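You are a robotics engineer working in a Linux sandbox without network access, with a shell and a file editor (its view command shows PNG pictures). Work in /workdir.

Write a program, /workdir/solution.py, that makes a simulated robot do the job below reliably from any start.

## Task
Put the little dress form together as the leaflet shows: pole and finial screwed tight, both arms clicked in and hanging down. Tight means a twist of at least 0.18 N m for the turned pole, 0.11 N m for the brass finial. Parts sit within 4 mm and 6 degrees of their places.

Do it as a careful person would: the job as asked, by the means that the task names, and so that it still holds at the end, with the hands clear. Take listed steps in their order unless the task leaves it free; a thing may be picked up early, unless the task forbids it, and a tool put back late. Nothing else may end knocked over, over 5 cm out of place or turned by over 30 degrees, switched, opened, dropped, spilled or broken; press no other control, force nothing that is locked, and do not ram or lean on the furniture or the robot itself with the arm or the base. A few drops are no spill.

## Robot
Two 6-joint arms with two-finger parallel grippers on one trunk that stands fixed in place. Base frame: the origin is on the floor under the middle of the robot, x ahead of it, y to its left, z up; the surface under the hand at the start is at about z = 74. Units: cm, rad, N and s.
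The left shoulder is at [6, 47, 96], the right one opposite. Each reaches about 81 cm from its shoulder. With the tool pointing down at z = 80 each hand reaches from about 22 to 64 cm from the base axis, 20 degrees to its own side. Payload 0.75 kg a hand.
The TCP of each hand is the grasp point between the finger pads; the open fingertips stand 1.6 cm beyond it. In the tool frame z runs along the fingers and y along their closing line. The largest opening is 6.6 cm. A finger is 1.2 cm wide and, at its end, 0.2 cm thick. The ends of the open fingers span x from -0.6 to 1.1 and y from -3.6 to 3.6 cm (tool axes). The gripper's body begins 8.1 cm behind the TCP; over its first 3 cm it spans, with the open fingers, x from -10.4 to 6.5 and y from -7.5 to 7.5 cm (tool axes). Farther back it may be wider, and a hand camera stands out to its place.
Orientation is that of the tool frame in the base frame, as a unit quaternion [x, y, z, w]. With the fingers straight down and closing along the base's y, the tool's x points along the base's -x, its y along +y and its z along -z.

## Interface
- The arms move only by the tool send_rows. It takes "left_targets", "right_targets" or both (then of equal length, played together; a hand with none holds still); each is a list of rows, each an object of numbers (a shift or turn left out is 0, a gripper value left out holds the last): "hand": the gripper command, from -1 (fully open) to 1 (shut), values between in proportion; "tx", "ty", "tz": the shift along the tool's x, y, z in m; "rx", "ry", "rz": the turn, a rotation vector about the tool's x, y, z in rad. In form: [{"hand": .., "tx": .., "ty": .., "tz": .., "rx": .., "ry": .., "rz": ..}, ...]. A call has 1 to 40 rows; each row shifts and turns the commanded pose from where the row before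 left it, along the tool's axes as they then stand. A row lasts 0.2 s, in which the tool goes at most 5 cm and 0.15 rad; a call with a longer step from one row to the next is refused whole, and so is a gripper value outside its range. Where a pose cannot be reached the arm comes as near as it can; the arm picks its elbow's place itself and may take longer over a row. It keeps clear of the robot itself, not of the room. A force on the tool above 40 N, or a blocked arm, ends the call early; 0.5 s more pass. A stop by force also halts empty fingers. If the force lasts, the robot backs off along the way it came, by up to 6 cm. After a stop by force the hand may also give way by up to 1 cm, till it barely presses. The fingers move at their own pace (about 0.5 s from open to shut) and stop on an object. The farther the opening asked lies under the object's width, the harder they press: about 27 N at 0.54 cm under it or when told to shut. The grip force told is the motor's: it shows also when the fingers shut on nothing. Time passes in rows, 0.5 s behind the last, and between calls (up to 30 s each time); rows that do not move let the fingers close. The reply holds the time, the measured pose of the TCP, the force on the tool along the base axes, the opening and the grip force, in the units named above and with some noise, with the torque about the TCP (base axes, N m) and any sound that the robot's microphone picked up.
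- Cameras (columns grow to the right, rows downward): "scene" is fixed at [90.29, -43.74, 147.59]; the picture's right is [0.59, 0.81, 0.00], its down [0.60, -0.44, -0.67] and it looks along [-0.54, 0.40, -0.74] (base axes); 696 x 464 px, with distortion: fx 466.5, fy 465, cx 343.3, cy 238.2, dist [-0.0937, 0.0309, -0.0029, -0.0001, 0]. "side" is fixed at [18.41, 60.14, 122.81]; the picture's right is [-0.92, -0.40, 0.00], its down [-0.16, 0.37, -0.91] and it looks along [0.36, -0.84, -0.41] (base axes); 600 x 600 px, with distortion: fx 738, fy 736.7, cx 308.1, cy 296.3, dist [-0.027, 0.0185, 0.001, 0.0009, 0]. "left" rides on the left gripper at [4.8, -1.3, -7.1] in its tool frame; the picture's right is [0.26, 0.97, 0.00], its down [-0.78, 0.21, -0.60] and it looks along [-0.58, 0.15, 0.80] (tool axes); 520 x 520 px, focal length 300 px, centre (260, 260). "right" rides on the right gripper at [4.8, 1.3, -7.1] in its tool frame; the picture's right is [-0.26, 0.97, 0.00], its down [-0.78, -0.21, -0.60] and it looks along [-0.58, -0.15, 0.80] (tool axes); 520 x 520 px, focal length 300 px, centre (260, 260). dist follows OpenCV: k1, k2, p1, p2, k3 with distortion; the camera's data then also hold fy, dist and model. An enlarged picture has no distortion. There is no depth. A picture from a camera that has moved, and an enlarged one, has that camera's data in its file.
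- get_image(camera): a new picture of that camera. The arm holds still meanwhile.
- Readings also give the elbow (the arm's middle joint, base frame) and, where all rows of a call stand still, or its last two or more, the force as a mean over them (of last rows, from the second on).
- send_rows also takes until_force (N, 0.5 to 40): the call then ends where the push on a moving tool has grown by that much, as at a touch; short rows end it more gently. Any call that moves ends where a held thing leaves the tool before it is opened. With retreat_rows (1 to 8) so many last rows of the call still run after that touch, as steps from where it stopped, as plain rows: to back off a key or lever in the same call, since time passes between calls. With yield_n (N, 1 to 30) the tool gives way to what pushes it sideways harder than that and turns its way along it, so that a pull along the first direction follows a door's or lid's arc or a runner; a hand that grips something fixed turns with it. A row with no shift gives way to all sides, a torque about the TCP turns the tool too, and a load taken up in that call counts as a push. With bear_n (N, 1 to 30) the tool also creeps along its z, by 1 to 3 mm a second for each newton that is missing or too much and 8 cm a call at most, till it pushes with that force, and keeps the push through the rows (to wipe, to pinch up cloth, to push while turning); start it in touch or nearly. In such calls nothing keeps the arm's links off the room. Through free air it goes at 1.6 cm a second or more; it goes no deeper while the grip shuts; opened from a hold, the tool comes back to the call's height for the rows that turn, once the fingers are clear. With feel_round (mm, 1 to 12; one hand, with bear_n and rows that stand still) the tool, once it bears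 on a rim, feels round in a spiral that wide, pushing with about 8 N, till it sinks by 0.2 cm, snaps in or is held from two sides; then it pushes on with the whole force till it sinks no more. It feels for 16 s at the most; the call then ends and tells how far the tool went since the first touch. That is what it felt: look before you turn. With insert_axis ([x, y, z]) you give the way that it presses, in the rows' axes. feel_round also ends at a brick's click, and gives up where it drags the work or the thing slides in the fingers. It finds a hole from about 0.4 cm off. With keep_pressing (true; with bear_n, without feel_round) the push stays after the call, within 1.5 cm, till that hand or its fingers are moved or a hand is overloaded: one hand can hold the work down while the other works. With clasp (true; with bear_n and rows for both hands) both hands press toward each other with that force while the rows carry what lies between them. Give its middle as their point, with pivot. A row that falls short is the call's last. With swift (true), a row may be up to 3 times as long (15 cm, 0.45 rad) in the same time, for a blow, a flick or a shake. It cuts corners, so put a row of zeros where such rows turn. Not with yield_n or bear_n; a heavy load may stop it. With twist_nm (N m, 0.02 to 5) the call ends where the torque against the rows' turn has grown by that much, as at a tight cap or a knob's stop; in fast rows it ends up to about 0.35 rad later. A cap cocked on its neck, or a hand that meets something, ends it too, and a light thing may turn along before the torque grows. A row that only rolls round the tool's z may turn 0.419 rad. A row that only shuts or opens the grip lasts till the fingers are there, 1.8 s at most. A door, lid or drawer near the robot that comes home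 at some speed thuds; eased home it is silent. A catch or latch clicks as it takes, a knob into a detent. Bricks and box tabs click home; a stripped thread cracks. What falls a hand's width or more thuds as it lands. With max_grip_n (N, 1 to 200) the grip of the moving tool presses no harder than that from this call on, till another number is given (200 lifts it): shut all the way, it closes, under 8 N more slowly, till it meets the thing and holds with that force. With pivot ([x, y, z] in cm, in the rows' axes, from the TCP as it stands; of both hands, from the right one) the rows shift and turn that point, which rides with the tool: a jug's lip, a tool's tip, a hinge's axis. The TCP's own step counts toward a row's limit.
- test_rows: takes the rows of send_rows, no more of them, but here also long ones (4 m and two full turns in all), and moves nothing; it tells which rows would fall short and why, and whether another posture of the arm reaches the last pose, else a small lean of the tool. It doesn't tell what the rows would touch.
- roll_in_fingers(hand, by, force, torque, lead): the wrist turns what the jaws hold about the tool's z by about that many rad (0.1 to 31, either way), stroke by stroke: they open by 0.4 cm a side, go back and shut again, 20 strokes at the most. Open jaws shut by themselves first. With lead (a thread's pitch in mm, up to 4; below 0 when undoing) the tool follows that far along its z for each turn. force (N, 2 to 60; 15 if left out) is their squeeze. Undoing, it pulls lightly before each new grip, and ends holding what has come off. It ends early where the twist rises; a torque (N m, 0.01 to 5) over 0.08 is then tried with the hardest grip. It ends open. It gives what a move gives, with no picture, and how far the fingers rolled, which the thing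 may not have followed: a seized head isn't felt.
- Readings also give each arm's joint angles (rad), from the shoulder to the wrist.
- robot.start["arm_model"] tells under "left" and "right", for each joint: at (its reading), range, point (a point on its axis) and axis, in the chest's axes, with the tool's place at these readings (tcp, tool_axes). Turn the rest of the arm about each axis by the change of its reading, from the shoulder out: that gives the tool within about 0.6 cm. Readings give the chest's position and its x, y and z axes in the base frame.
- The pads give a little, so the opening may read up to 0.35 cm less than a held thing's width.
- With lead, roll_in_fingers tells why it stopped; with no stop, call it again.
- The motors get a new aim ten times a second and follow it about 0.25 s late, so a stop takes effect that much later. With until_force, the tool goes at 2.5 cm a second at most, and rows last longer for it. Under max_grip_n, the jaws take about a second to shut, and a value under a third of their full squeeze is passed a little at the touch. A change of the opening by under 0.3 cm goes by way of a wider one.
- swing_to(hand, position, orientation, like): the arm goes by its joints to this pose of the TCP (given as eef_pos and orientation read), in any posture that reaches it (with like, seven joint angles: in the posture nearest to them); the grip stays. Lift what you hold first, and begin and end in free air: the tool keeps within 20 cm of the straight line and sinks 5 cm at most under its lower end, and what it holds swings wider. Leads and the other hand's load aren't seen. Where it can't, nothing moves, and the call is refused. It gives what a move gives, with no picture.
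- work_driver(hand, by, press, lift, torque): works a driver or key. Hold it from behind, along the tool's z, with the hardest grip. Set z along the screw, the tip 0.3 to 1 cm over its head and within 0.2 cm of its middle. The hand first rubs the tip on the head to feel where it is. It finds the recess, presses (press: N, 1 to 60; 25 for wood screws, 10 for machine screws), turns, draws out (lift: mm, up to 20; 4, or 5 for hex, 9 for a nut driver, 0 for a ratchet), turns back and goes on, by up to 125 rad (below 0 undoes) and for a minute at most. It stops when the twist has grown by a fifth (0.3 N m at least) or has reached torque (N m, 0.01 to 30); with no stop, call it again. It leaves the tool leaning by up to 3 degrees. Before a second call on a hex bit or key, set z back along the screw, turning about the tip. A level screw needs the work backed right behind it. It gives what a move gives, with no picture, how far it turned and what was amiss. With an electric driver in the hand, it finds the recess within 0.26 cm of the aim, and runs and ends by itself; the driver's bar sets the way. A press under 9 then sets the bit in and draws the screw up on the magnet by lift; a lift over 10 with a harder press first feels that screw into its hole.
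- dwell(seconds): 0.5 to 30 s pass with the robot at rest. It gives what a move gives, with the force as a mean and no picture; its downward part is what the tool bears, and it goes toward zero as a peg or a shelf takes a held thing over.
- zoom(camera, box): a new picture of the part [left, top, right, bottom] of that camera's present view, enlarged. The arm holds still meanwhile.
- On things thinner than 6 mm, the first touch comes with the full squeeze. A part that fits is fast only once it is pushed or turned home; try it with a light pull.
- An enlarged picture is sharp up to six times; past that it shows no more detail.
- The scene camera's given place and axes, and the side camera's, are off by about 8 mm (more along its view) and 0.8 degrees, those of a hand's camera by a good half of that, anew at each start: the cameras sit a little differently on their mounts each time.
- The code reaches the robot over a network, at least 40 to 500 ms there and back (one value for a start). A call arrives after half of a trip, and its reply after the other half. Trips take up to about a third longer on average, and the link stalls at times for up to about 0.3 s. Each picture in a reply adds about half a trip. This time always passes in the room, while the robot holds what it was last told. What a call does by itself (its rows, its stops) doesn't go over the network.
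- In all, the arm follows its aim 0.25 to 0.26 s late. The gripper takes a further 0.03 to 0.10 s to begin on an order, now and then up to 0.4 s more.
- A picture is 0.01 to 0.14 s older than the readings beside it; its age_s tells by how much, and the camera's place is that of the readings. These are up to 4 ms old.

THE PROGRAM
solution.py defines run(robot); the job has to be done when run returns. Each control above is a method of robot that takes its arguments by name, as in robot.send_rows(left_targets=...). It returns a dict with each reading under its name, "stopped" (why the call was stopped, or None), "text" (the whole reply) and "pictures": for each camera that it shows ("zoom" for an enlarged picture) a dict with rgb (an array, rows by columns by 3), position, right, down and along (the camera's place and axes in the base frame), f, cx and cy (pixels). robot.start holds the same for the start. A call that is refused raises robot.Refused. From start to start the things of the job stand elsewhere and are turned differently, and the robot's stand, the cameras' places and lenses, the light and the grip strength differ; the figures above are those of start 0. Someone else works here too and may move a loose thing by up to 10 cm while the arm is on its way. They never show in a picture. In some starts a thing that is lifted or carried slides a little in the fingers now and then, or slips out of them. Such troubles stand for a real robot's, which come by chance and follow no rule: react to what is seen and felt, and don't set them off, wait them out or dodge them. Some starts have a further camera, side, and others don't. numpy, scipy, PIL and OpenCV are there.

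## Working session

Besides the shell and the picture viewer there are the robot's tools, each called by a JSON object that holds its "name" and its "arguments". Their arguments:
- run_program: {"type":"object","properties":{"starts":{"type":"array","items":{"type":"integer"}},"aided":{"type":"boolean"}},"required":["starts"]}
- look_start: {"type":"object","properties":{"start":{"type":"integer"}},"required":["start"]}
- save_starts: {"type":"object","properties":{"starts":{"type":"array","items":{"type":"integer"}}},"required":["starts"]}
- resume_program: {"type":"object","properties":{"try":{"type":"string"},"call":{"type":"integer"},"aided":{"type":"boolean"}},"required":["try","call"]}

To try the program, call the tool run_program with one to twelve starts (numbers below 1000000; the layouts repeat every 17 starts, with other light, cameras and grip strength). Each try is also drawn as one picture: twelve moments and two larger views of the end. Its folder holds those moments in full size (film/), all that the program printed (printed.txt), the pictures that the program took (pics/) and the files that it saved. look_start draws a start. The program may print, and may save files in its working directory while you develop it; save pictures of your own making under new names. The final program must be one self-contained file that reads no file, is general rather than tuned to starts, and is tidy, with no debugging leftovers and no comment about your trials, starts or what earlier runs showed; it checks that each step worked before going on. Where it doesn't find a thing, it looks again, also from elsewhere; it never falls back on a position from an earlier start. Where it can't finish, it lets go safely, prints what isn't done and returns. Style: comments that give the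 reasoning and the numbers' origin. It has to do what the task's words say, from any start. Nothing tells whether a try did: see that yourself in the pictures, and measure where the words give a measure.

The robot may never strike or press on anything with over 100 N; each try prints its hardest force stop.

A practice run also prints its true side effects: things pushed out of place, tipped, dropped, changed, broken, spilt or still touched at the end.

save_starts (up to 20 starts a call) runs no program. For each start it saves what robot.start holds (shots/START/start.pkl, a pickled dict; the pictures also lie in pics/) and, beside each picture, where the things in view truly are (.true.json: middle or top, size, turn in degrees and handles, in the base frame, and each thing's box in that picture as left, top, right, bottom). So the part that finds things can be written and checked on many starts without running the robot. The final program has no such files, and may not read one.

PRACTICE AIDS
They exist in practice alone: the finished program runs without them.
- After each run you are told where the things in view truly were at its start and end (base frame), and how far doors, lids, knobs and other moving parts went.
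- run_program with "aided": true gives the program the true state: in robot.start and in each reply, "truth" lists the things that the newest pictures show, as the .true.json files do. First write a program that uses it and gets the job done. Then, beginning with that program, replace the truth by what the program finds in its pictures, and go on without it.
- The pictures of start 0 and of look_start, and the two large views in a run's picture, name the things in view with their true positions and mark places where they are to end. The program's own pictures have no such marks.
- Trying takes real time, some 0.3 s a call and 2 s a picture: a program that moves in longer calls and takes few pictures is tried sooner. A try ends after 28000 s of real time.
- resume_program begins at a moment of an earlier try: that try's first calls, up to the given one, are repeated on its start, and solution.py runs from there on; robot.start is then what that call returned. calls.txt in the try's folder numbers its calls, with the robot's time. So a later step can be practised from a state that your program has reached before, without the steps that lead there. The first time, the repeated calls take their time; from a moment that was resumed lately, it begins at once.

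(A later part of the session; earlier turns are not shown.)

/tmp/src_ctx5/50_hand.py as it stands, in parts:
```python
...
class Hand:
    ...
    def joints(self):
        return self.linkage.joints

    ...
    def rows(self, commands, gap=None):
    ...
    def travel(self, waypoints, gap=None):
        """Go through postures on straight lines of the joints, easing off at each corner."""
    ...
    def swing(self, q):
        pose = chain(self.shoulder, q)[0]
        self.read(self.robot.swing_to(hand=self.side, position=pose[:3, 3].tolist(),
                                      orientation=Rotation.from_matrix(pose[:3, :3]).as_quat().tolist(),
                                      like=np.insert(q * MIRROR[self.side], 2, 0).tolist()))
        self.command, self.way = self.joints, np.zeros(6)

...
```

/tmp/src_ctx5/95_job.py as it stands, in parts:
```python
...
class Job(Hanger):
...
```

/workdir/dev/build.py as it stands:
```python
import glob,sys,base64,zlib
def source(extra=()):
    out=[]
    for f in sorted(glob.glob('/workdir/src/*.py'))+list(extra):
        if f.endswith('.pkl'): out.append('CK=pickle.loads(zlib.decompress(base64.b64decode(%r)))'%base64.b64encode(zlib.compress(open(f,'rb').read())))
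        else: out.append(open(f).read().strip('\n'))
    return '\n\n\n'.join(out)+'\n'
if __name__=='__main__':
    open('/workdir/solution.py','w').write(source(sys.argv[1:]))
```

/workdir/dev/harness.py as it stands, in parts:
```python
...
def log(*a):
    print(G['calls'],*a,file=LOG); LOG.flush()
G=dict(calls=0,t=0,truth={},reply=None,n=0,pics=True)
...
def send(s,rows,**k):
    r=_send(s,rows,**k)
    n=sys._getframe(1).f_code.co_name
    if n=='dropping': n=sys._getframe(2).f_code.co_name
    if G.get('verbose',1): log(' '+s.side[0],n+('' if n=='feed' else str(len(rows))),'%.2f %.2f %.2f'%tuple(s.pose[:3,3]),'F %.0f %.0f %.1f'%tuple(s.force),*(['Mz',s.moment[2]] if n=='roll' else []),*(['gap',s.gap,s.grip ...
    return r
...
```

View /tmp/s.png

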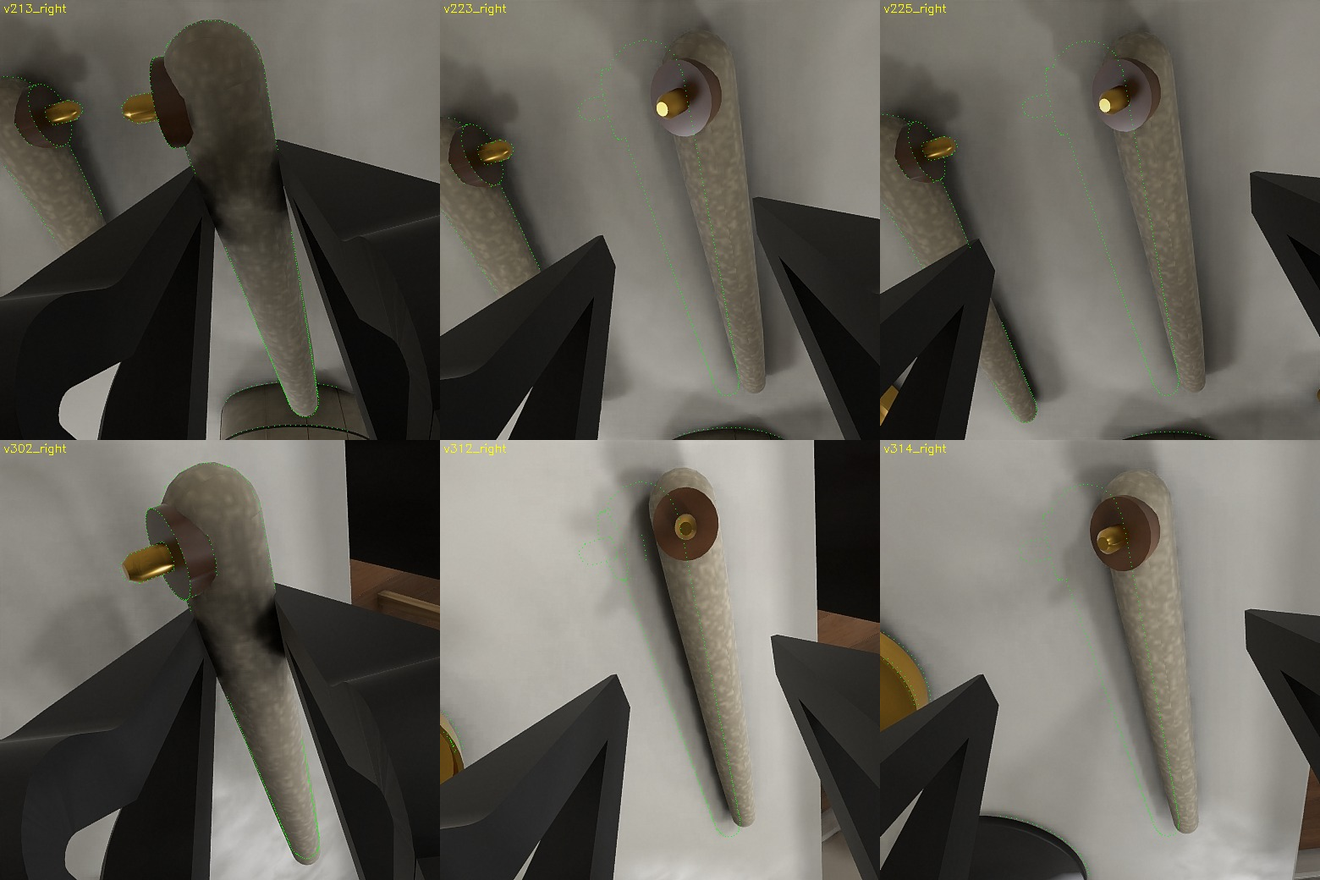

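```bash
cd /workdir; grep -n "swing_to was refused" runs/0*/log.txt | cut -c1-260; for r in 040_start52:255; do d=${r%:*}; c=${r#*:}; sed -n "/^$((c-4)) /,/^$((c+1)) /p" runs/$d/log.txt | cut -c1-200; done; grep -c swing_to runs/03[5-9]*/calls.txt; grep swing_to runs/040_start52/calls.txt | head -20
```

```text
runs/032_start11/log.txt:830:659 PRINT Step 8, the second padded arm: swing_to was refused: it found no way there; nothing moved. ['add_arm', 'hang', 'go', 'go', 'travel', 'swing', 'call']
runs/039_start54/log.txt:796:592 PRINT Step 8, the first padded arm: swing_to was refused: it found no way there; nothing moved. ['f', 'add_arms', 'hang', 'go', 'travel', 'swing', 'call']
runs/039_start54/log.txt:978:747 PRINT Step 8, the first padded arm: swing_to was refused: it found no way there; nothing moved. ['free_hand', 'put_back', 'put_down', 'go', 'travel', 'swing', 'call']
runs/039_start54/log.txt:984:750 PRINT Step 8, the first padded arm: swing_to was refused: it found no way there; nothing moved. ['free_hand', 'put_back', 'put_down', 'go', 'travel', 'swing', 'call']
runs/039_start54/log.txt:990:753 PRINT Step 8, the first padded arm: swing_to was refused: it found no way there; nothing moved. ['free_hand', 'put_back', 'put_down', 'go', 'travel', 'swing', 'call']
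runs/039_start54/log.txt:999:760 PRINT While letting go: swing_to was refused: it found no way there; nothing moved. ['free_hand', 'put_back', 'put_down', 'go', 'travel', 'swing', 'call']
runs/039_start57/log.txt:926:705 PRINT Step 8, the first padded arm: swing_to was refused: it found no way there; nothing moved. ['f', 'add_arms', 'hang', 'go', 'travel', 'swing', 'call']
runs/040_start52/log.txt:333:255 TRIAL trouble 0.35 1.2 swing_to was refused: it found no way there; nothing moved
251  r feed 51.79 -21.48 76.28 F -16 -13 21.2
251      left [-0.18  0.25 -0.42]
252  r grip1 52.04 -21.16 76.07 F -8 -7 13.3 gap 1.57 33.5
253  r follow9 51.71 -20.90 78.60 F 0 -0 -2.0
254 v254_right f418 foot 0.94/0/0.3, dish 0.90/1/0.3, torso 0.97/0/0.1, arm 0.91/0/0.5, SPIN -0.2, arm 0.95/3/0.8 d[ 0.24 -0.1   0.04]
255  r follow19 65.63 -22.83 94.04 F 2 -0 -0.8 q [ 0.33  0.56  1.52 -1.59 -0.22 -0.22]
255 TRIAL trouble 0.35 1.2 swing_to was refused: it found no way there; nothing moved
255 >> recover
255 >> free_hand right
257  r relax1 65.62 -22.81 94.09 F 4 1 -1.2
257 >> put_down padded arm right cost 1.2 pitch 0 -> [32. -7. 75.]
258  r follow4 65.62 -22.80 94.10 F 4 0 -0.3
261  r follow47 31.33 -4.70 79.08 F 0 1 0.0 q [ 0.92  0.95  1.02  0.28  1.54 -0.81]
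262 v262_right f456 arm 0.94/1/0.8
263  r feed 30.91 -4.88 78.34 F 0 0 1.5
264  r feed 30.81 -5.01 77.67 F 0 -0 1.2
265  r feed 30.92 -4.83 77.10 F -4 -6 0.5
266  r feed 30.98 -4.76 76.89 F -4 -6 1.8
267  r feed 30.99 -4.72 76.63 F -4 -4 1.9
268  r feed 31.04 -4.70 76.39 F -4 -5 3.2
269  r feed 31.08 -4.62 76.34 F -2 -3 4.7
270  r feed 31.08 -4.59 76.33 F -5 -6 8.2
271  r relax1 31.09 -4.59 76.34 F 1 1 2.7
271 >> let_go right    
272  r grip1 30.85 -4.57 76.51 F -0 -0 5.0 gap 3.67 0.1
273  r follow8 32.97 -4.24 80.71 F -4 -4 0.2
274 v274_right f489 SPIN 0.2, arm 0.84/1/1.0 d[-0.   -0.03  0.24]
274    padded arm est [30.82 -0.73 75.11] est-true [0.12 0.17 0.21] tilt est 90.2 true 90 yaw -90.0
274 >> free_hand left
276  l relax1 30.49 26.95 102.91 F 0 -0 -1.3
277  l grip1 30.49 26.94 102.92 F -0 0 -1.7 gap 6.61 0.1
277 >> look_round
278  l follow12 33.53 38.81 110.87 F 0 -0 -0.3 q [-0.3  -0.46  1.91 -0.01  1.34  0.01]
279  r follow32 33.30 -38.62 110.54 F 1 -1 0.8 q [ 0.26 -0.47  1.92  0.03  1.35 -0.02]
280 v280_scene f810 foot 0.95/0/1.0, dish 0.93/0/1.0, torso 0.87/2/0.7 d[0.02 0.06 0.1 ], collar 0.94/1/1.0, cap 1.00/0/1.0, pole 0.90/0/1.0, finial 0.87/0/1.0, arm 0.70/0/1.0, arm 0.64/18/1.0 d[ 0.28
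281 v281_side f907 foot 0.90/0/0.8, dish 0.96/0/1.0, torso 0.94/2/1.0, cap 1.00/0/1.0, collar 0.89/0/1.0, pole 0.89/0/1.0, finial 0.89/0/1.0, arm 0.95/0/1.0, arm 0.74/4/0.4 d[-0.09 -0.05  0.01]
282  l follow12 30.54 27.40 102.70 F 0 1 -0.1 q [-0.61 -0.18  1.9  -0.12  1.36  0.12]
282 >> aim left      True cpu 0.1
283 v283_left f300 foot 0.98/0/1.0, dish 0.97/0/0.3, pole 0.86/0/1.0, cap 0.99/0/1.0, collar 0.78/0/1.0, arm 0.90/0/0.5
284  r follow32 30.77 -4.21 80.94 F 1 0 -0.3 q [ 1.07  0.69  1.39 -0.05  1.1  -0.58]
285 v285_right f522 SPIN -0.4, arm 0.84/4/1.0 d[-0.09 -0.09  0.22]
286  r follow7 31.80 -4.24 80.87 F -1 -0 0.0
287  r grip1 31.74 -4.20 80.88 F -1 -2 -0.5 gap 3.56 0.0
288  r follow8 31.32 -4.10 77.91 F 1 -0 0.1
289 v289_right f474 arm 0.85/9/1.0 d[-0.15 -0.01 -0.09]
290  r feed 31.06 -4.29 77.35 F -4 -5 1.1
290      left [ 0.09  0.02 -0.06]
291  r feed 30.97 -4.37 76.68 F -1 -0 1.2
291      left [0.03 0.08 0.03]
292  r feed 30.99 -4.30 76.49 F 1 1 2.7
292      left [-0.08 -0.01 -0.11]
293  r feed 30.86 -4.29 76.20 F 1 1 2.1
293      left [-0.01 -0.03 -0.07]
294  r grip1 30.76 -4.36 75.99 F 1 1 1.6 gap 1.57 33.5
295  r follow9 30.66 -4.49 79.42 F 2 3 -1.7
296 v296_right f401 arm 0.92/4/0.8 d[0.07 0.01 0.52]
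297  r follow18 32.64 -7.24 98.57 F 3 3 -0.4 q [ 0.98  0.2   1.6   0.    1.   -0.75]
299  r follow47 32.44 -6.79 98.95 F 3 4 1.5 q [ 0.99  0.2   1.59 -0.    1.   -0.74]
300 v300_right f396 dish 0.81/3/0.4 d[ 0.19 -0.02  0.07], cap 1.00/2/1.0, pole 0.92/1/1.0, SPIN -0.2, arm 0.92/1/0.8 d[-0.16 -0.11  0.23]
300 TRIAL lean 0.00 depth 1.25 force 200 along -3.0: rest roll 20 | gap 1.57 F 34 along -2.97 depth 1.09 roll -20 | gap 1.57 F 33 along -2.99 depth 0.84 roll -32 | gap 1.57 F 33 along -3.00 depth 0.78
300 >> put_down padded arm right cost 0.9 pitch 0 -> [33. -7. 75.]
301  r follow19 31.66 -4.40 78.47 F 4 4 -1.1 q [ 0.89  1.01  0.95  0.36  1.59 -0.83]
302 v302_right f443 arm 0.90/0/0.8
303  r feed 31.87 -4.37 77.95 F -4 -5 2.3
304  r feed 31.67 -4.47 77.01 F -1 -2 1.8
305  r feed 31.71 -4.38 76.54 F -4 -6 1.2
306  r feed 31.76 -4.32 76.16 F -4 -5 1.9
307  r feed 31.80 -4.26 76.00 F -4 -2 2.2
308  r feed 31.81 -4.26 75.96 F -4 -6 6.7
309  r relax1 31.82 -4.26 75.96 F 1 -0 2.9
309 >> let_go right    
310  r grip1 31.50 -4.12 76.50 F -3 -3 8.8 gap 3.64 0.1
311  r follow8 33.96 -3.83 80.72 F -1 -2 1.0
312 v312_right f485 SPIN 1.4, arm 0.75/9/1.0 d[-0.77 -0.03 -0.81]
312    padded arm est [31.9  -0.52 74.85] est-true [ 1.8   0.38 -0.55] tilt est 88.7 true 150 yaw 1.0
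313  r follow15 31.45 -4.23 80.39 F 3 5 -2.3 q [ 1.05  0.7   1.38 -0.04  1.09 -0.6 ]
314 v314_right f470 foot 1.01/2/0.1 d[0.1  0.   0.06], dish 0.99/1/0.1, SPIN 1.2, arm 0.74/8/1.0 d[-0.59  0.03 -1.23]
314 TRIAL trouble 0 0.85 the padded arm is not where it was
314 >> recover
314 >> free_hand left
316  l relax1 30.49 27.32 102.87 F -3 2 -1.5
317  l grip1 30.49 27.32 102.89 F -2 2 -1.6 gap 6.61 0.1
317 >> free_hand right
319  r relax1 31.44 -4.27 80.41 F 2 3 -0.6
320  r grip1 31.44 -4.28 80.41 F 2 4 -0.8 gap 6.55 0.0
320 >> look_round
321  l follow12 33.45 38.73 110.90 F 1 -0 0.7 q [-0.3  -0.46  1.9  -0.01  1.35  0.  ]
322  r follow32 33.17 -38.21 110.78 F 1 1 1.2 q [ 0.28 -0.47  1.91  0.03  1.35 -0.02]
323 v323_scene f810 foot 0.95/0/1.0, dish 0.93/0/1.0, torso 0.87/2/0.7, collar 0.94/0/1.0, cap 1.00/0/1.0, pole 0.90/0/1.0, finial 0.87/0/1.0, arm 0.69/0/1.0, SPIN -0.4, arm 0.56/5/1.0 d[-0.62 -0.29  
324 v324_side f905 foot 0.92/0/0.8, dish 0.95/0/1.0, torso 0.94/1/1.0, cap 1.00/0/1.0, collar 0.87/0/1.0, pole 0.90/0/1.0, finial 0.89/0/1.0, arm 0.96/0/1.0
325  l follow12 30.50 27.08 102.75 F 1 0 0.5 q [-0.61 -0.18  1.89 -0.12  1.36  0.12]
325 >> aim left      True cpu 0.1
326 v326_left f300 foot 0.97/0/1.0, dish 0.97/0/0.4, pole 0.82/0/1.0, collar 0.78/0/1.0, arm 0.88/0/0.5
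326 >> find padded arm  False cpu 2.5
327  l follow18 33.76 2.72 102.60 F -2 2 -0.6 q [-0.97  0.57  0.86 -0.11  1.64  0.06]
327 >> aim left      True cpu 0.1
328 v328_left f300 foot 0.96/0/0.9, dish 0.92/1/1.0, torso 0.96/1/0.3, pole 0.94/1/1.0, collar 0.88/0/1.0, arm 0.84/0/1.0
328 >> find padded arm  False cpu 3.4
329  l follow26 33.50 39.19 110.56 F 1 -1 1.1 q [-0.27 -0.46  1.92 -0.03  1.33  0.03]
330  r follow12 30.50 -26.45 102.62 F -2 -0 -0.6 q [ 0.65 -0.19  1.9   0.06  1.34 -0.14]
330 >> aim right      True cpu 0.1
331 v331_right f300 dish 0.88/0/0.5, torso 0.86/2/1.0, collar 0.96/1/1.0, cap 1.00/0/1.0, pole 0.96/0/1.0, arm 0.80/0/0.9
331 >> find padded arm  False cpu 4.4
332  r follow18 33.91 -2.00 103.04 F -5 -7 -2.6 q [ 0.99  0.57  0.84  0.07  1.64 -0.08]
332 >> aim right      True cpu 0.1
333 v333_right f300 foot 0.98/1/1.0 d[ 0.09 -0.05  0.02], dish 0.90/0/1.0, pole 0.94/1/0.7, cap 1.00/0/1.0, arm 0.91/1/1.0
333 >> find padded arm  False cpu 5.0
334  r follow26 33.32 -38.21 110.11 F 0 0 0.1 q [ 0.28 -0.46  1.93  0.02  1.33 -0.02]
335  l follow21 35.18 16.23 92.85 F -0 0 -1.7 q [-0.91  0.17  1.84  0.26  0.93 -1.13]
335 >> aim left      True cpu 0.1
336 v336_left f300 foot 0.95/0/0.9, dish 0.83/0/0.5
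336 >> find padded arm  False cpu 5.0
337  l follow18 35.68 -6.37 93.23 F -5 8 -2.3 q [-1.11  0.84  0.72  0.17  1.35 -0.89]
337 >> aim left      True cpu 0.1
338 v338_left f300 foot 1.01/0/0.3, dish 0.83/1/1.0, torso 0.92/1/0.3, cap 0.99/1/1.0, pole 0.96/0/0.3, collar 0.87/0/1.0, arm 0.92/0/1.0
338 >> find padded arm  False cpu 4.5
339  l follow34 33.36 39.14 110.51 F 2 -1 1.1 q [-0.27 -0.47  1.93 -0.04  1.33  0.03]
340  r follow20 46.42 -30.60 93.23 F 0 0 0.2 q [ 0.25  0.28  1.67  0.32  1.15 -1.26]
340 >> aim right      True cpu 0.1
341 v341_right f300 foot 0.88/0/0.7, dish 0.96/2/0.7, torso 0.86/2/0.4, collar 0.88/1/0.6, cap 1.00/0/1.0, pole 0.88/0/1.0, arm 0.76/0/1.0
341 >> find padded arm  False cpu 4.5
342  r follow16 51.07 -7.91 89.88 F 1 1 1.4 q [ 0.57  0.82  0.91  0.49  1.27 -1.24]
342 >> aim right      True cpu 0.1
343 v343_right f300 foot 0.95/1/0.9, dish 0.86/2/0.8, cap 1.00/0/1.0, pole 0.88/0/1.0
343 >> find padded arm  False cpu 4.5
344  r follow26 33.11 -38.20 110.44 F -0 1 -0.6 q [ 0.28 -0.47  1.92  0.02  1.34 -0.02]
345  l follow22 34.39 22.65 95.45 F -0 -0 -0.1 q [-0.71  0.22  1.66 -0.    1.44  0.8 ]
345 >> aim left      True cpu 0.1
346 v346_left f300 foot 0.96/0/1.0, dish 0.95/0/1.0, torso 0.96/0/0.6, collar 0.88/0/1.0, arm 0.95/0/1.0
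346 >> find padded arm  False cpu 5.0
347  l follow19 37.15 -0.74 92.93 F 6 -7 0.5 q [-0.93  0.99  0.41 -0.16  1.79  0.86]
347 >> aim left      True cpu 0.1
348 v348_left f300 dish 0.80/1/1.0, torso 0.89/2/1.0, finial 0.80/0/1.0, arm 0.78/3/0.7
348 >> find padded arm  False cpu 5.2
349  l follow30 33.27 39.33 111.19 F 1 -1 0.6 q [-0.26 -0.47  1.91 -0.05  1.35  0.05]
350  r follow16 26.61 -18.09 104.01 F -1 -3 -1.8 q [ 0.89 -0.01  1.66  0.09  1.52  0.71]
350 >> aim right      True cpu 0.1
351 v351_right f300 dish 0.95/0/0.6, torso 0.94/4/1.0 d[ 0.09  0.03 -0.02], cap 1.00/0/1.0, collar 0.96/0/1.0, arm 0.91/0/0.8
351 >> find padded arm  False cpu 5.7
352  r follow18 25.83 6.40 94.02 F 2 4 1.6 q [ 1.23  0.7   0.9  -0.05  1.39  0.76]
352 >> aim right      True cpu 0.1
353 v353_right f300 foot 0.96/1/1.0 d[ 0.09 -0.07  0.04], dish 0.89/0/0.7, pole 0.95/0/1.0, arm 0.83/0/0.5
353 >> find padded arm  False cpu 5.7
354  r follow34 33.40 -38.27 110.33 F 1 1 0.6 q [ 0.27 -0.45  1.91  0.04  1.35 -0.03]
355 v355_scene f810 foot 0.95/0/1.0, dish 0.93/0/1.0, torso 0.87/1/0.7, collar 0.94/0/1.0, cap 1.00/0/1.0, pole 0.89/0/1.0, finial 0.88/0/1.0, arm 0.70/0/1.0
355 >> find padded arm  False cpu 6.7
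356 v356_side f905 foot 0.93/0/0.8, dish 0.96/0/1.0, torso 0.93/0/1.0, cap 1.00/0/1.0, collar 0.86/0/1.0, pole 0.90/0/1.0, finial 0.89/0/1.0, arm 0.95/0/1.0
356 >> find padded arm  False cpu 6.9
357  l follow12 30.43 27.15 102.56 F -1 0 -0.3 q [-0.62 -0.18  1.9  -0.11  1.36  0.11]
357 >> aim left      True cpu 0.1
358 v358_left f300 foot 0.98/0/1.0, dish 0.89/0/0.4, pole 0.87/0/1.0, cap 0.99/0/1.0, collar 0.81/0/1.0, arm 0.83/0/0.5
358 >> find padded arm  False cpu 7.2
359  l follow18 33.80 2.78 102.90 F -4 6 -2.4 q [-0.96  0.57  0.86 -0.11  1.64  0.06]
359 >> aim left      True cpu 0.1
360 v360_left f300 foot 0.95/0/0.9, dish 0.92/1/1.0, torso 0.90/1/0.3, pole 0.95/0/1.0, collar 0.88/0/1.0, arm 0.74/0/1.0
360 >> find padded arm  False cpu 7.7
361  l follow26 33.68 39.14 110.59 F 1 -1 1.9 q [-0.27 -0.46  1.92 -0.03  1.33  0.03]
362  r follow12 30.37 -26.37 102.63 F -1 -0 -1.3 q [ 0.65 -0.19  1.9   0.06  1.35 -0.13]
362 >> aim right      True cpu 0.1
363 v363_right f300 dish 0.98/0/0.5, torso 0.85/1/1.0, collar 0.96/1/1.0, cap 1.00/0/1.0, pole 0.94/0/1.0, arm 0.84/0/0.8
363 >> find padded arm  False cpu 7.8
364  r follow18 34.00 -1.90 102.86 F 0 -1 0.3 q [ 0.99  0.57  0.84  0.06  1.63 -0.07]
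364 >> aim right      True cpu 0.1
365 v365_right f300 foot 0.99/0/1.0, dish 0.89/0/1.0, pole 0.93/1/0.7, cap 1.00/0/1.0, arm 0.92/0/1.0
365 >> find padded arm  False cpu 8.6
366  r follow26 33.35 -38.16 110.50 F -1 0 -0.1 q [ 0.28 -0.46  1.91  0.02  1.34 -0.02]
367  l follow21 35.15 16.19 92.85 F 1 0 0.2 q [-0.91  0.17  1.85  0.27  0.93 -1.13]
367 >> aim left      True cpu 0.1
368 v368_left f300 foot 0.95/1/0.9, dish 0.83/0/0.6
368 >> find padded arm  False cpu 8.0
369  l follow18 35.87 -6.24 93.13 F -4 8 -1.4 q [-1.11  0.85  0.71  0.18  1.35 -0.9 ]
369 >> aim left      True cpu 0.1
370 v370_left f300 foot 0.99/0/0.4, dish 0.82/1/1.0, torso 0.95/1/0.3, cap 1.00/0/1.0, pole 0.96/0/0.3, collar 0.90/0/1.0, arm 0.93/0/1.0
370 >> find padded arm  False cpu 8.7
371  l follow34 33.40 39.02 110.33 F 0 -1 1.3 q [-0.28 -0.47  1.93 -0.03  1.33  0.02]
372  r follow20 46.40 -30.70 93.34 F 0 -0 0.0 q [ 0.25  0.28  1.67  0.32  1.16 -1.26]
372 >> aim right      True cpu 0.1
373 v373_right f300 foot 0.91/0/0.7, dish 0.96/1/0.7, torso 0.86/1/0.4, collar 0.88/1/0.6, cap 1.00/0/1.0, pole 0.91/0/1.0, arm 0.77/0/1.0
373 >> find padded arm  False cpu 7.9
374  r follow16 50.80 -7.84 89.66 F -6 -4 0.1 q [ 0.57  0.82  0.93  0.49  1.27 -1.24]
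374 >> aim right      True cpu 0.1
375 v375_right f300 foot 0.94/1/0.9, dish 0.85/2/0.9, cap 1.00/0/1.0, pole 0.88/0/1.0
375 >> find padded arm  False cpu 8.8
376  r follow27 33.27 -38.26 110.40 F 1 -0 0.4 q [ 0.28 -0.47  1.92  0.02  1.33 -0.02]
377  l follow22 34.38 22.61 95.51 F 1 -1 0.5 q [-0.71  0.21  1.66 -0.01  1.44  0.81]
377 >> aim left      True cpu 0.1
378 v378_left f300 foot 0.97/0/1.0, dish 0.94/0/1.0, torso 0.96/0/0.6, collar 0.86/0/1.0, arm 0.96/0/1.0
378 >> find padded arm  False cpu 8.6
379  l follow19 37.00 -0.80 93.64 F 4 -6 2.1 q [-0.94  0.97  0.43 -0.16  1.78  0.86]
379 >> aim left      True cpu 0.1
380 v380_left f300 dish 0.79/0/1.0, torso 0.89/2/1.0, finial 0.88/0/1.0, arm 0.78/1/0.9
380 >> find padded arm  False cpu 7.8
381  l follow30 33.48 39.21 110.93 F 1 1 1.8 q [-0.27 -0.47  1.91 -0.03  1.34  0.03]
382  r follow17 26.46 -18.04 103.90 F 0 -0 -0.4 q [ 0.89 -0.01  1.66  0.09  1.51  0.72]
382 >> aim right      True cpu 0.1
383 v383_right f300 dish 0.91/0/0.6, torso 0.93/2/1.0, cap 1.00/0/1.0, collar 0.93/0/1.0, arm 0.90/0/0.8
383 >> find padded arm  False cpu 8.2
384  r follow18 26.03 6.15 94.10 F -0 -3 -0.5 q [ 1.23  0.7   0.91 -0.05  1.4   0.76]
384 >> aim right      True cpu 0.1
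385 v385_right f300 foot 0.98/0/1.0, dish 0.86/0/0.6, pole 0.95/0/1.0, arm 0.87/0/0.5
385 >> find padded arm  False cpu 8.1
385 Traceback (most recent call last):
  File "solution.py", line 2896, in main
    G['force']=force;job.close_on(h,arm,g,move.taking);G['force']=200
                     ~~~~~~~~~~~~^^^^^^^^^^^^^^^^^^^^^
  File "solution.py", line 1832, in close_on
    raise Trouble(f"the {part.name} is not where it was")
<run_path>.Trouble: the padded arm is not where it was

During handling of the above exception, another exception occurred:

Traceback (most recent call last):
  File "solution.py", line 2871, in run
    try: main(robot)
         ~~~~^^^^^^^
  File "solution.py", line 2907, in main
    G['force']=200;log('TRIAL trouble',lean,depth,e);job.recover()
                                                     ~~~~~~~~~~~^^
  File "solution.py", line 2821, in g
    r=f(s,*a,**k)
  File "solution.py", line 2680, in recover
    self.look_round()
    ~~~~~~~~~~~~~~~^^
  File "solution.py", line 2821, in g
    r=f(s,*a,**k)
  File "solution.py", line 2031, in look_round
    self.gather(loose, searches, itertools.chain(views, self.wide_views()))
    ~~~~~~~~~~~^^^^^^^^^^^^^^^^^^^^^^^^^^^^^^^^^^^^^^^^^^^^^^^^^^^^^^^^^^^^
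  File "solution.py", line 1973, in gather
    raise Trouble(f"the {missing[0]} is nowhere to be seen")
<run_path>.Trouble: the padded arm is nowhere to be seen

runs/035_start3/calls.txt:2
runs/035_start6/calls.txt:0
runs/035_start7/calls.txt:4
runs/035_start8/calls.txt:2
runs/035_start9/calls.txt:2
runs/036_start34/calls.txt:4
runs/036_start36/calls.txt:8
runs/036_start38/calls.txt:2
runs/036_start39/calls.txt:4
runs/036_start43/calls.txt:0
runs/038_start43/calls.txt:4
runs/039_start52/calls.txt:2
runs/039_start54/calls.txt:4
runs/039_start57/calls.txt:4
runs/039_start58/calls.txt:6
runs/039_start62/calls.txt:2
239 541.4 s swing_to
259 574.1 s swing_to
```

```bash
cd /workdir; for r in 032_start11:830 039_start54:796 039_start54:978 039_start54:984 039_start57:926; do d=${r%:*}; c=${r#*:}; sed -n "$((c-4)),$((c+6))p" runs/$d/log.txt | cut -c1-150; echo; done; echo OK swings; for d in runs/03[5-9]*; do for c in $(grep swing_to $d/calls.txt | cut -d' ' -f1); do grep -h "^$((c-1))  [lr] follow" $d/log.txt | cut -c1-120 | sed "s|^|$(basename $d) |"; done; done | head -60
```

```text
655  r follow8 54.04 -11.69 78.01 F 8 6 -2.5
656  r follow5 54.27 -11.48 78.80 F 6 6 -1.9
657 v657_right f363 arm 0.98/0/0.5
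659  r follow45 47.68 1.95 97.55 F -1 -2 -0.1 q [0.84 0.51 1.43 0.1  0.23 0.09]
659 PRINT Step 8, the second padded arm: swing_to was refused: it found no way there; nothing moved. ['add_arm', 'hang', 'go', 'go', 'travel', 'swing'
659 >> recover
659 >> free_hand right
661  r relax1 47.71 1.97 97.61 F 1 0 0.3
661 >> put_down padded arm right cost 1.0 pitch 0 -> [34. -7. 75.]
662  r follow23 36.61 -4.92 78.74 F -3 -3 0.4 q [0.87 0.92 1.04 0.19 1.36 0.74]
663 v663_right f374 arm 0.98/0/0.5

589  l grip1 34.91 12.66 107.90 F -1 -0 0.4 gap 2.38 15.3
590  l roll3 34.82 12.68 107.90 F -3 4 0.6 Mz -0.03
591 v591_left f629 foot 1.00/0/0.3, torso 0.96/6/0.6 d[-0.05 -0.05 -0.09], cap 0.92/1/0.4, finial 0.75/0/0.6
592  r follow34 55.03 -13.76 91.14 F 2 2 -1.3 q [ 0.58  0.47  1.65  0.4   0.22 -0.81]
592 PRINT Step 8, the first padded arm: swing_to was refused: it found no way there; nothing moved. ['f', 'add_arms', 'hang', 'go', 'travel', 'swing',
592 >> recover
592 >> free_hand right
594  r relax1 55.02 -13.77 91.17 F 3 2 -1.5
594 >> put_down padded arm right cost 1.0 pitch 0 -> [ 34. -15.  75.]
595  r follow25 32.69 -12.63 79.06 F 1 1 0.1 q [ 0.84  0.68  1.53  0.14  1.16 -0.96]
596 v596_right f432 arm 0.95/0/0.5

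745  r relax1 40.84 8.66 97.51 F -0 -0 -0.8
746  r follow6 42.41 7.66 97.02 F 0 -1 0.3
746 >> put_down padded arm right cost 1.5 pitch 0 -> [ 34. -15.  75.]
747  r follow19 40.53 -1.84 100.05 F 0 1 -1.9 q [ 0.98  0.25  1.89  0.51 -0.22  1.47]
747 PRINT Step 8, the first padded arm: swing_to was refused: it found no way there; nothing moved. ['free_hand', 'put_back', 'put_down', 'go', 'trave
747 >> recover
747 >> free_hand right
749  r relax1 40.52 -1.83 100.07 F -1 1 -0.6
749 >> put_down padded arm right cost 1.5 pitch 0 -> [ 34. -15.  75.]
750  r follow4 40.42 -1.77 100.03 F 1 4 -0.8
750 PRINT Step 8, the first padded arm: swing_to was refused: it found no way there; nothing moved. ['free_hand', 'put_back', 'put_down', 'go', 'trave

747 >> free_hand right
749  r relax1 40.52 -1.83 100.07 F -1 1 -0.6
749 >> put_down padded arm right cost 1.5 pitch 0 -> [ 34. -15.  75.]
750  r follow4 40.42 -1.77 100.03 F 1 4 -0.8
750 PRINT Step 8, the first padded arm: swing_to was refused: it found no way there; nothing moved. ['free_hand', 'put_back', 'put_down', 'go', 'trave
750 >> recover
750 >> free_hand right
752  r relax1 40.45 -1.79 100.06 F 0 1 -1.7
752 >> put_down padded arm right cost 1.5 pitch 0 -> [ 34. -15.  75.]
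753  r follow4 40.45 -1.80 100.08 F 0 1 -1.9
753 PRINT Step 8, the first padded arm: swing_to was refused: it found no way there; nothing moved. ['free_hand', 'put_back', 'put_down', 'go', 'trave

702  r follow5 54.19 -12.68 78.81 F -1 -0 -0.7
703 v703_right f300 arm 0.93/0/0.3, arm 0.90/2/0.4 d[-0.06 -0.03 -0.29]
703 >> present left  
705  r follow48 47.61 -6.95 106.55 F 1 -1 0.1 q [ 0.77  0.19  1.67  0.13  0.22 -0.93]
705 PRINT Step 8, the first padded arm: swing_to was refused: it found no way there; nothing moved. ['f', 'add_arms', 'hang', 'go', 'travel', 'swing',
705 >> recover
705 >> free_hand right
707  r relax1 47.58 -6.90 106.58 F -1 -1 -1.4
707 >> put_down padded arm right cost 0.9 pitch 0 -> [ 32. -13.  75.]
708  r follow32 34.34 -10.70 79.07 F -3 -3 -0.1 q [ 0.94  0.84  1.22 -0.07  1.43  0.87]
709 v709_right f300 arm 0.84/1/0.5 d[-0.01 -0.08  0.05], arm 0.91/0/0.4

OK swings
035_start3 456  r follow8 23.92 5.36 112.98 F 1 2 1.0
035_start3 544  r follow29 46.60 -21.02 137.01 F 1 -1 -1.6 q [ 0.61 -0.21  1.66  0.26 -0.22  0.03]
035_start7 558  r follow13 14.48 20.64 114.45 F 1 -2 -1.2 q [ 1.47  0.45  1.16 -0.6   0.22  0.47]
035_start7 650  r follow51 48.43 -39.15 158.55 F 2 2 2.7 q [ 0.14 -0.03  0.99 -0.12 -0.24 -0.21]
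035_start7 742  r follow21 49.42 -0.10 96.50 F 1 1 -1.0 q [ 0.81  0.5   1.46  0.01  0.23 -2.58]
035_start7 773  r follow23 18.26 -13.59 107.49 F -2 1 0.5 q [ 1.1  -0.58  2.55 -0.91 -0.23 -0.87]
035_start8 460  r follow32 40.75 0.23 114.43 F 2 -0 0.2 q [ 0.89  0.13  1.57  0.5   0.22 -0.65]
035_start8 546  r follow11 29.74 -8.59 108.77 F 0 0 -0.8 q [ 1.01 -0.25  2.27  0.02 -0.23 -0.15]
035_start9 409  r follow22 23.09 2.44 131.64 F 0 -0 -0.7 q [ 1.25 -0.1   1.51 -0.3   0.23  0.34]
035_start9 495  r follow51 48.14 -39.70 154.94 F 1 -1 -0.8 q [ 0.14 -0.11  1.19 -0.12 -0.23 -0.24]
036_start34 399  r follow9 24.89 6.90 114.11 F 0 2 -0.2
036_start34 486  r follow51 47.22 -40.72 157.51 F -2 0 -3.0 q [ 0.12 -0.08  1.09 -0.16 -0.22 -0.17]
036_start34 577  r follow66 40.41 -7.97 144.31 F 2 1 0.8 q [ 0.88  0.01  1.14 -0.71  0.22 -2.32]
036_start34 588  r follow45 37.96 -3.15 103.94 F 1 2 -0.2 q [ 0.94  0.14  1.99  0.05 -0.22 -1.33]
036_start36 449  r follow27 22.58 0.71 134.43 F 1 -1 0.2 q [ 1.29 -0.15  1.48 -0.52  0.22  0.59]
036_start36 469  r follow12 42.69 -4.34 106.71 F 1 1 -0.7 q [ 0.87  0.13  1.9   0.   -0.22 -0.01]
036_start36 479  r follow17 45.94 -13.32 107.90 F 1 1 0.0 q [ 0.71 -0.    1.85 -0.01  0.24 -0.01]
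036_start36 498  r follow13 44.79 -5.56 106.65 F 1 2 -1.7 q [ 0.81  0.15  1.88 -0.18 -0.24  0.11]
036_start36 508  r follow17 45.82 -13.61 107.89 F -1 0 0.3 q [ 0.71 -0.01  1.86  0.01  0.23 -0.04]
036_start36 527  r follow12 42.65 -4.36 106.94 F 1 1 -0.6 q [ 0.87  0.13  1.89 -0.   -0.22 -0.  ]
036_start36 537  r follow17 46.02 -13.61 107.67 F -0 -0 -0.3 q [ 0.7  -0.01  1.86 -0.01  0.23 -0.02]
036_start36 621  r follow53 50.78 -34.49 151.79 F 1 0 0.5 q [ 0.26 -0.09  1.21 -0.14 -0.22 -0.24]
036_start38 434  r follow20 33.32 3.13 131.77 F -1 -2 -0.9 q [ 1.05  0.07  1.32  0.12  0.22 -0.19]
036_start38 526  r follow50 45.64 -44.28 160.39 F 4 0 3.9 q [ 0.04 -0.04  0.98 -0.2  -0.25 -0.25]
036_start39 478  r follow15 45.36 -5.45 124.83 F 2 1 -0.1 q [ 0.8   0.03  1.47  0.16  0.21 -0.29]
036_start39 563  r follow51 45.17 -35.94 156.34 F 0 0 -0.9 q [ 0.26 -0.19  1.21 -0.09 -0.23 -0.19]
036_start39 654  r follow24 59.48 1.93 92.22 F 3 4 -0.7 q [ 0.77  0.84  1.06 -0.42  0.21 -2.45]
036_start39 663  r follow15 46.58 6.74 100.27 F 0 2 -1.5 q [ 0.9   0.54  1.49 -0.36 -0.23 -2.16]
039_start52 434  r follow35 16.48 8.18 118.76 F 0 1 0.4 q [ 1.45  0.03  1.63 -0.96  0.22  1.11]
039_start52 530  r follow52 49.18 -36.04 153.44 F 1 1 -0.3 q [ 0.24 -0.1   1.2  -0.19 -0.24 -0.18]
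039_start54 466  r follow19 30.68 -0.98 132.52 F 1 1 1.3 q [ 1.08 -0.1   1.47  0.09  0.22 -0.21]
039_start54 552  r follow29 46.56 -20.50 137.65 F -1 -1 -0.5 q [ 0.62 -0.2   1.63  0.26 -0.22  0.04]
039_start54 649  r follow49 43.94 -4.71 101.31 F -0 -2 -2.5 q [0.8  0.23 1.75 0.65 0.22 0.63]
039_start54 762  r follow4 40.45 -1.79 100.29 F 1 3 -0.4
039_start57 510  r follow37 17.26 7.42 117.69 F -0 1 0.3 q [ 1.45  0.03  1.66 -0.89  0.22  0.98]
039_start57 536  r follow9 40.39 0.09 105.12 F -0 -1 -1.6
039_start57 543  r follow17 43.73 -12.37 105.99 F -2 -0 -0.6 q [ 0.76  0.    1.9  -0.02  0.24 -0.02]
039_start57 670  r follow10 33.09 -2.41 111.82 F -1 1 -0.2 q [ 1.04 -0.03  2.   -0.06 -0.23 -0.16]
039_start58 143  r follow8 26.59 6.99 92.39 F 1 3 -2.1
039_start58 165  r follow7 35.47 5.17 86.84 F 2 2 -1.8
039_start58 219  r follow22 44.45 -9.69 98.12 F -1 -1 -1.0 q [ 0.79  0.19  1.85 -0.3   0.23  0.26]
039_start58 226  r follow13 35.43 1.22 96.73 F 1 2 -2.7 q [ 0.98  0.29  1.91 -0.4  -0.22  0.35]
039_start58 460  r follow34 20.34 10.79 119.50 F -0 0 1.2 q [ 1.38  0.14  1.48 -0.91  0.22  1.13]
039_start58 547  r follow12 35.92 -2.40 112.53 F 1 3 0.4 q [ 0.96 -0.01  1.94 -0.05 -0.23 -0.11]
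039_start62 593  r follow20 31.85 4.11 125.95 F 2 3 2.4 q [ 1.08  0.05  1.44  0.13  0.21 -0.09]
039_start62 686  r follow47 40.03 -44.40 161.43 F 1 -1 1.9 q [ 0.02 -0.23  1.13 -0.14 -0.24 -0.23]grep: runs/035_start0/calls.txt: No such file or directory
grep: runs/035_start13/calls.txt: No such file or directory
grep: runs/035_start14/calls.txt: No such file or directory
grep: runs/035_start16/calls.txt: No such file or directory
grep: runs/035_start2/calls.txt: No such file or directory
grep: runs/035_start4/calls.txt: No such file or directory
grep: runs/035_start5/calls.txt: No such file or directory
```

```bash
cd /workdir; cp -r src /tmp/src_ctx6; cat > dev/e9.py <<'EOF'
def main(robot):
    job=G['job']=Job(robot);G['cap']=500;h=job.right;job.room.parts=[]
    base=np.array([0.3,-0.1,1.6,0,0.4,0])
    h.travel([np.r_[h.joints[0],-0.3,1.6,0,1.2,h.joints[5]],base])
    for name,q3,q5 in [('plain',0,0),('swift',0,0),('plain',.6,1.),('swift',.6,1.),('swift',-1.5,-.3),('plain',-1.5,-.3),('swift2',.3,2.),('swift',0,0)]:
        for s in (1,-1):
            try:
                if h.joints[4]*s<0: h.swing(np.r_[h.joints[:4],s*.25,h.joints[5]])
                q=np.r_[base[:3],q3,s*.3,q5];h.travel([q]);q=h.command.copy()
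                P=lambda a:np.r_[q[:4],s*a,q[5]]
                if name=='plain': path=[P(.2),P(.11),P(-.035),P(-.15),P(-.25),P(-.3)];opt={}
                elif name=='swift': path=[P(.3),P(-.1),P(-.3)];opt=dict(swift=True)
                else: path=[P(.2),P(-.2),P(-.3)];opt=dict(swift=True)
                t=G['t'];r=h.send(h.rows(path)+[{}]*2,**opt);h.command=h.joints
                log('CROSS',name,q3,q5,s,'->',h.joints.round(2),'dt %.1f'%(G['t']-t),r['stopped'])
            except Trouble as e: log('CROSS trouble',name,e)
EOF
python3 dev/build.py dev/harness.py dev/e9.py
```

```text
(no output)
```

{"name": "run_program", "arguments": {"starts": [52], "aided": true}}

```text
start 52: the program ran to its end; ended at 98 s after 35 calls; force stops 0; side effects: none; picture: runs/041_start52/film.png
truly, at the start (base frame, cm): iron foot middle [40.9, 10.0, 76.0], turned -91.0 degrees; pin dish middle [41.6, -3.6, 74.7], turned -158.0 degrees; brass collar middle [60.5, -17.9, 74.7], turned -62.0 degrees; linen torso middle [32.4, -19.4, 85.0], turned -102.0 degrees; neck cap middle [54.2, -0.9, 74.5], turned -90.0 degrees; padded arm middle [48.5, -24.2, 74.9], turned -17.0 degrees; padded arm middle [46.9, -13.2, 74.9], turned -175.0 degrees; turned pole middle [50.8, 6.1, 80.3], turned -72.0 degrees; brass finial middle [37.5, -28.6, 75.8], turned 99.0 degrees; satin ribbon reel middle [52.0, -54.2, 77.1], turned 155.0 degrees; satin ribbon reel middle [52.0, -58.6, 77.1], turned 155.0 degrees; satin ribbon reel middle [62.0, -54.2, 77.1], turned 155.0 degrees; satin ribbon reel middle [52.0, -63.0, 77.1], turned 154.0 degrees; satin ribbon reel middle [62.0, -58.6, 77.1], turned 155.0 degrees; reel rest middle [52.0, -63.0, 75.0], turned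 -90.0 degrees; full bobbin middle [50.5, 19.7, 74.6], turned -90.0 degrees
truly, at the end (base frame, cm): iron foot middle [40.9, 10.0, 76.0], turned -91.0 degrees; pin dish middle [41.6, -3.6, 74.7], turned -158.0 degrees; brass collar middle [60.5, -17.9, 74.7], turned -62.0 degrees; linen torso middle [32.4, -19.4, 85.0], turned -102.0 degrees; neck cap middle [54.2, -0.9, 74.5], turned -90.0 degrees; padded arm middle [48.5, -24.2, 74.9], turned -17.0 degrees; padded arm middle [46.9, -13.2, 74.9], turned -175.0 degrees; turned pole middle [50.8, 6.1, 80.3], turned -72.0 degrees; brass finial middle [37.5, -28.6, 75.8], turned 99.0 degrees; full bobbin middle [50.5, 19.7, 74.6], turned -90.0 degrees; full bobbin middle [50.5, 25.0, 74.6], turned -90.0 degrees; cotton reel middle [56.5, 19.7, 76.2], turned -90.0 degrees
```

```bash
cd /workdir; grep "CROSS\|TEXT\|Trace\|Error" runs/041_start52/log.txt | cut -c1-220
```

```text
3 CROSS plain 0 0 1 -> [ 0.3  -0.1   1.61 -0.   -0.3   0.01] dt 2.3 None
5 CROSS plain 0 0 -1 -> [ 0.3  -0.1   1.6   0.04  0.3  -0.05] dt 2.3 None
7 CROSS swift 0 0 1 -> [ 0.3  -0.1   1.6  -0.02 -0.29  0.02] dt 1.7 None
9 CROSS swift 0 0 -1 -> [ 0.3  -0.1   1.6  -0.03  0.3   0.03] dt 2.0 None
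11 CROSS plain 0.6 1.0 1 -> [ 0.3  -0.1   1.59  0.61 -0.29  0.99] dt 2.3 None
13 CROSS plain 0.6 1.0 -1 -> [ 0.3  -0.1   1.6   0.65  0.31  0.95] dt 2.3 None
15 CROSS swift 0.6 1.0 1 -> [ 0.3  -0.1   1.6   0.59 -0.3   1.01] dt 1.7 None
17 CROSS swift 0.6 1.0 -1 -> [ 0.3  -0.11  1.6   0.55  0.29  1.05] dt 2.8 None
20 CROSS swift -1.5 -0.3 1 -> [ 0.3  -0.09  1.6  -1.54 -0.3  -0.25] dt 1.7 None
22 CROSS swift -1.5 -0.3 -1 -> [ 0.3 -0.1  1.6 -1.5  0.3 -0.3] dt 1.7 None
24 CROSS plain -1.5 -0.3 1 -> [ 0.3 -0.1  1.6 -1.5 -0.3 -0.3] dt 2.3 None
26 CROSS plain -1.5 -0.3 -1 -> [ 0.3  -0.1   1.6  -1.5   0.3  -0.29] dt 2.2 None
29 CROSS swift2 0.3 2.0 1 -> [ 0.3  -0.1   1.6   0.31 -0.3   1.99] dt 1.7 None
31 CROSS swift2 0.3 2.0 -1 -> [ 0.3  -0.1   1.59  0.28  0.29  2.01] dt 1.7 None
33 CROSS swift 0 0 1 -> [ 0.31 -0.1   1.6   0.   -0.3  -0.  ] dt 1.7 None
35 CROSS swift 0 0 -1 -> [ 0.3  -0.1   1.61  0.03  0.28 -0.03] dt 2.3 None
```

```bash
cd /workdir; grep -n -A16 ">> press" runs/039_start52/log.txt | cut -c1-170 | head -60; diff /tmp/src_ctx5/89_hanging.py src/89_hanging.py
```

```text
773:583 >> press left right 
774-590 PRINT Step 8, the first padded arm: send_rows was refused: row 1 steps farther than a row can; nothing moved. ['add_arms', 'hang', 'plug', 'press', 'lean', 'call'
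775-590 >> recover
776-590 >> free_hand right
777-592  r relax1 35.68 8.13 97.23 F -0 -24 1.5
778-593  r follow8 34.93 7.07 97.23 F 4 -8 -0.7
779-593 >> put_down padded arm right cost 1.3 pitch 0 -> [ 34. -17.  75.]
780-594  r follow39 30.83 -12.94 78.86 F -1 -1 -0.8 q [ 0.84  0.66  1.57  0.22  1.18 -1.  ]
781-595 v595_right f442 arm 0.64/10/0.8
782-596  r feed 32.41 -15.04 77.45 F -1 0 1.8
783-597  r feed 32.38 -14.88 76.81 F -4 -3 0.4
784-598  r feed 32.48 -14.74 76.28 F -2 -2 1.4
785-599  r feed 32.57 -14.52 76.04 F -2 -1 0.8
786-600  r feed 32.58 -14.50 75.99 F -2 -4 6.3
787-601  r relax1 32.59 -14.45 76.04 F -1 -0 0.7
788-601 >> let_go right    
789-602  r grip1 32.16 -14.26 76.36 F -4 -4 8.8 gap 3.65 0.2
--
1210:960 >> press left right 
1211-961 TEXT send_rows heard: snap [('heard', 'snap')]
1212-961 >> let_go right linen torso   
1213-962  r grip1 35.03 8.54 97.37 F 1 -6 1.7 gap 3.13 0.1
1214-963  r follow8 29.99 7.60 96.73 F -0 4 -2.0
1215-963 >> confirm right padded arm 
1216-964 v964_right f398 torso 0.88/3/0.4 d[0.08 0.13 0.01], arm 0.92/1/0.9
1217-964 >> standing_out padded arm  0.05 aside 0.01 cpu 0.0
1218-964    padded arm est [35.79  9.04 93.56] est-true [0.09 0.24 0.06] tilt est 0.4 true 90 yaw 14.0
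1219-965  l grip1 34.28 14.89 108.09 F -3 4 -2.5 gap 4.0 0.1
1220-966  l follow8 34.13 14.92 113.19 F -2 1 -2.6
1221-967 CHECKPOINT 9 967 t 1529.3
1222-967 == STEP 9 8, the second padded arm t 1529.3 real 2296 cpu 99
1223-967 >> standing_out padded arm  0.05 aside 0.01 cpu 0.0
1224-968 v968_scene f807 foot 1.00/9/0.5 d[0.06 0.17 0.  ], dish 0.85/1/0.6, torso 0.84/3/0.9, finial 0.74/1/1.0, arm 0.82/0/1.0, arm 0.94/3/0.8
1225-969 v969_side f906 foot 1.01/1/0.5, dish 0.90/0/0.8, torso 0.90/2/0.4, pole 0.88/1/0.4, arm 0.73/0/1.0, arm 0.89/0/0.8
1226-969 >> arrange padded arm  right cost 0.8 pitch 90 -> [ 30.  12. 100.] cpu 0.4
--
1283:1014 >> press left right 
1284-1014 >> let_go right linen torso   
1285-1015  r grip1 29.24 11.14 97.49 F -0 -1 0.0 gap 3.19 0.2
1286-1016  r follow8 32.08 7.08 96.92 F 1 1 -1.1
1287-1016 >> confirm right padded arm 
1288-1017 v1017_right f390 torso 0.89/2/0.2, arm 0.99/0/0.9
1289-1017 >> standing_out padded arm  0.02 aside 0.00 cpu 0.0
1290-1017    padded arm est [29.23 12.08 93.56] est-true [ 0.13  0.28 -0.04] tilt est 0.4 true 90 yaw -60.0
1291-1018  l grip1 34.41 14.95 108.01 F 0 0 -0.5 gap 4.0 0.1
1292-1019  l follow8 34.36 15.07 113.34 F 1 -0 1.3
1293-1020 CHECKPOINT 10 1020 t 1613.7
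1294-1020 == STEP 10 a last look t 1613.7 real 2442 cpu 105
1295-1020 >> standing_out padded arm  0.02 aside 0.00 cpu 0.0
1296-1020 >> standing_out padded arm  0.06 aside 0.01 cpu 0.0
1297-1022  r follow52 26.01 2.13 105.47 F 1 -1 -0.5 q [ 1.14  0.07  1.79  0.39  0.36 -0.48]
1298-1022 >> aim right    True cpu 0.3
1299-1022 >> confirm right padded arm 
```

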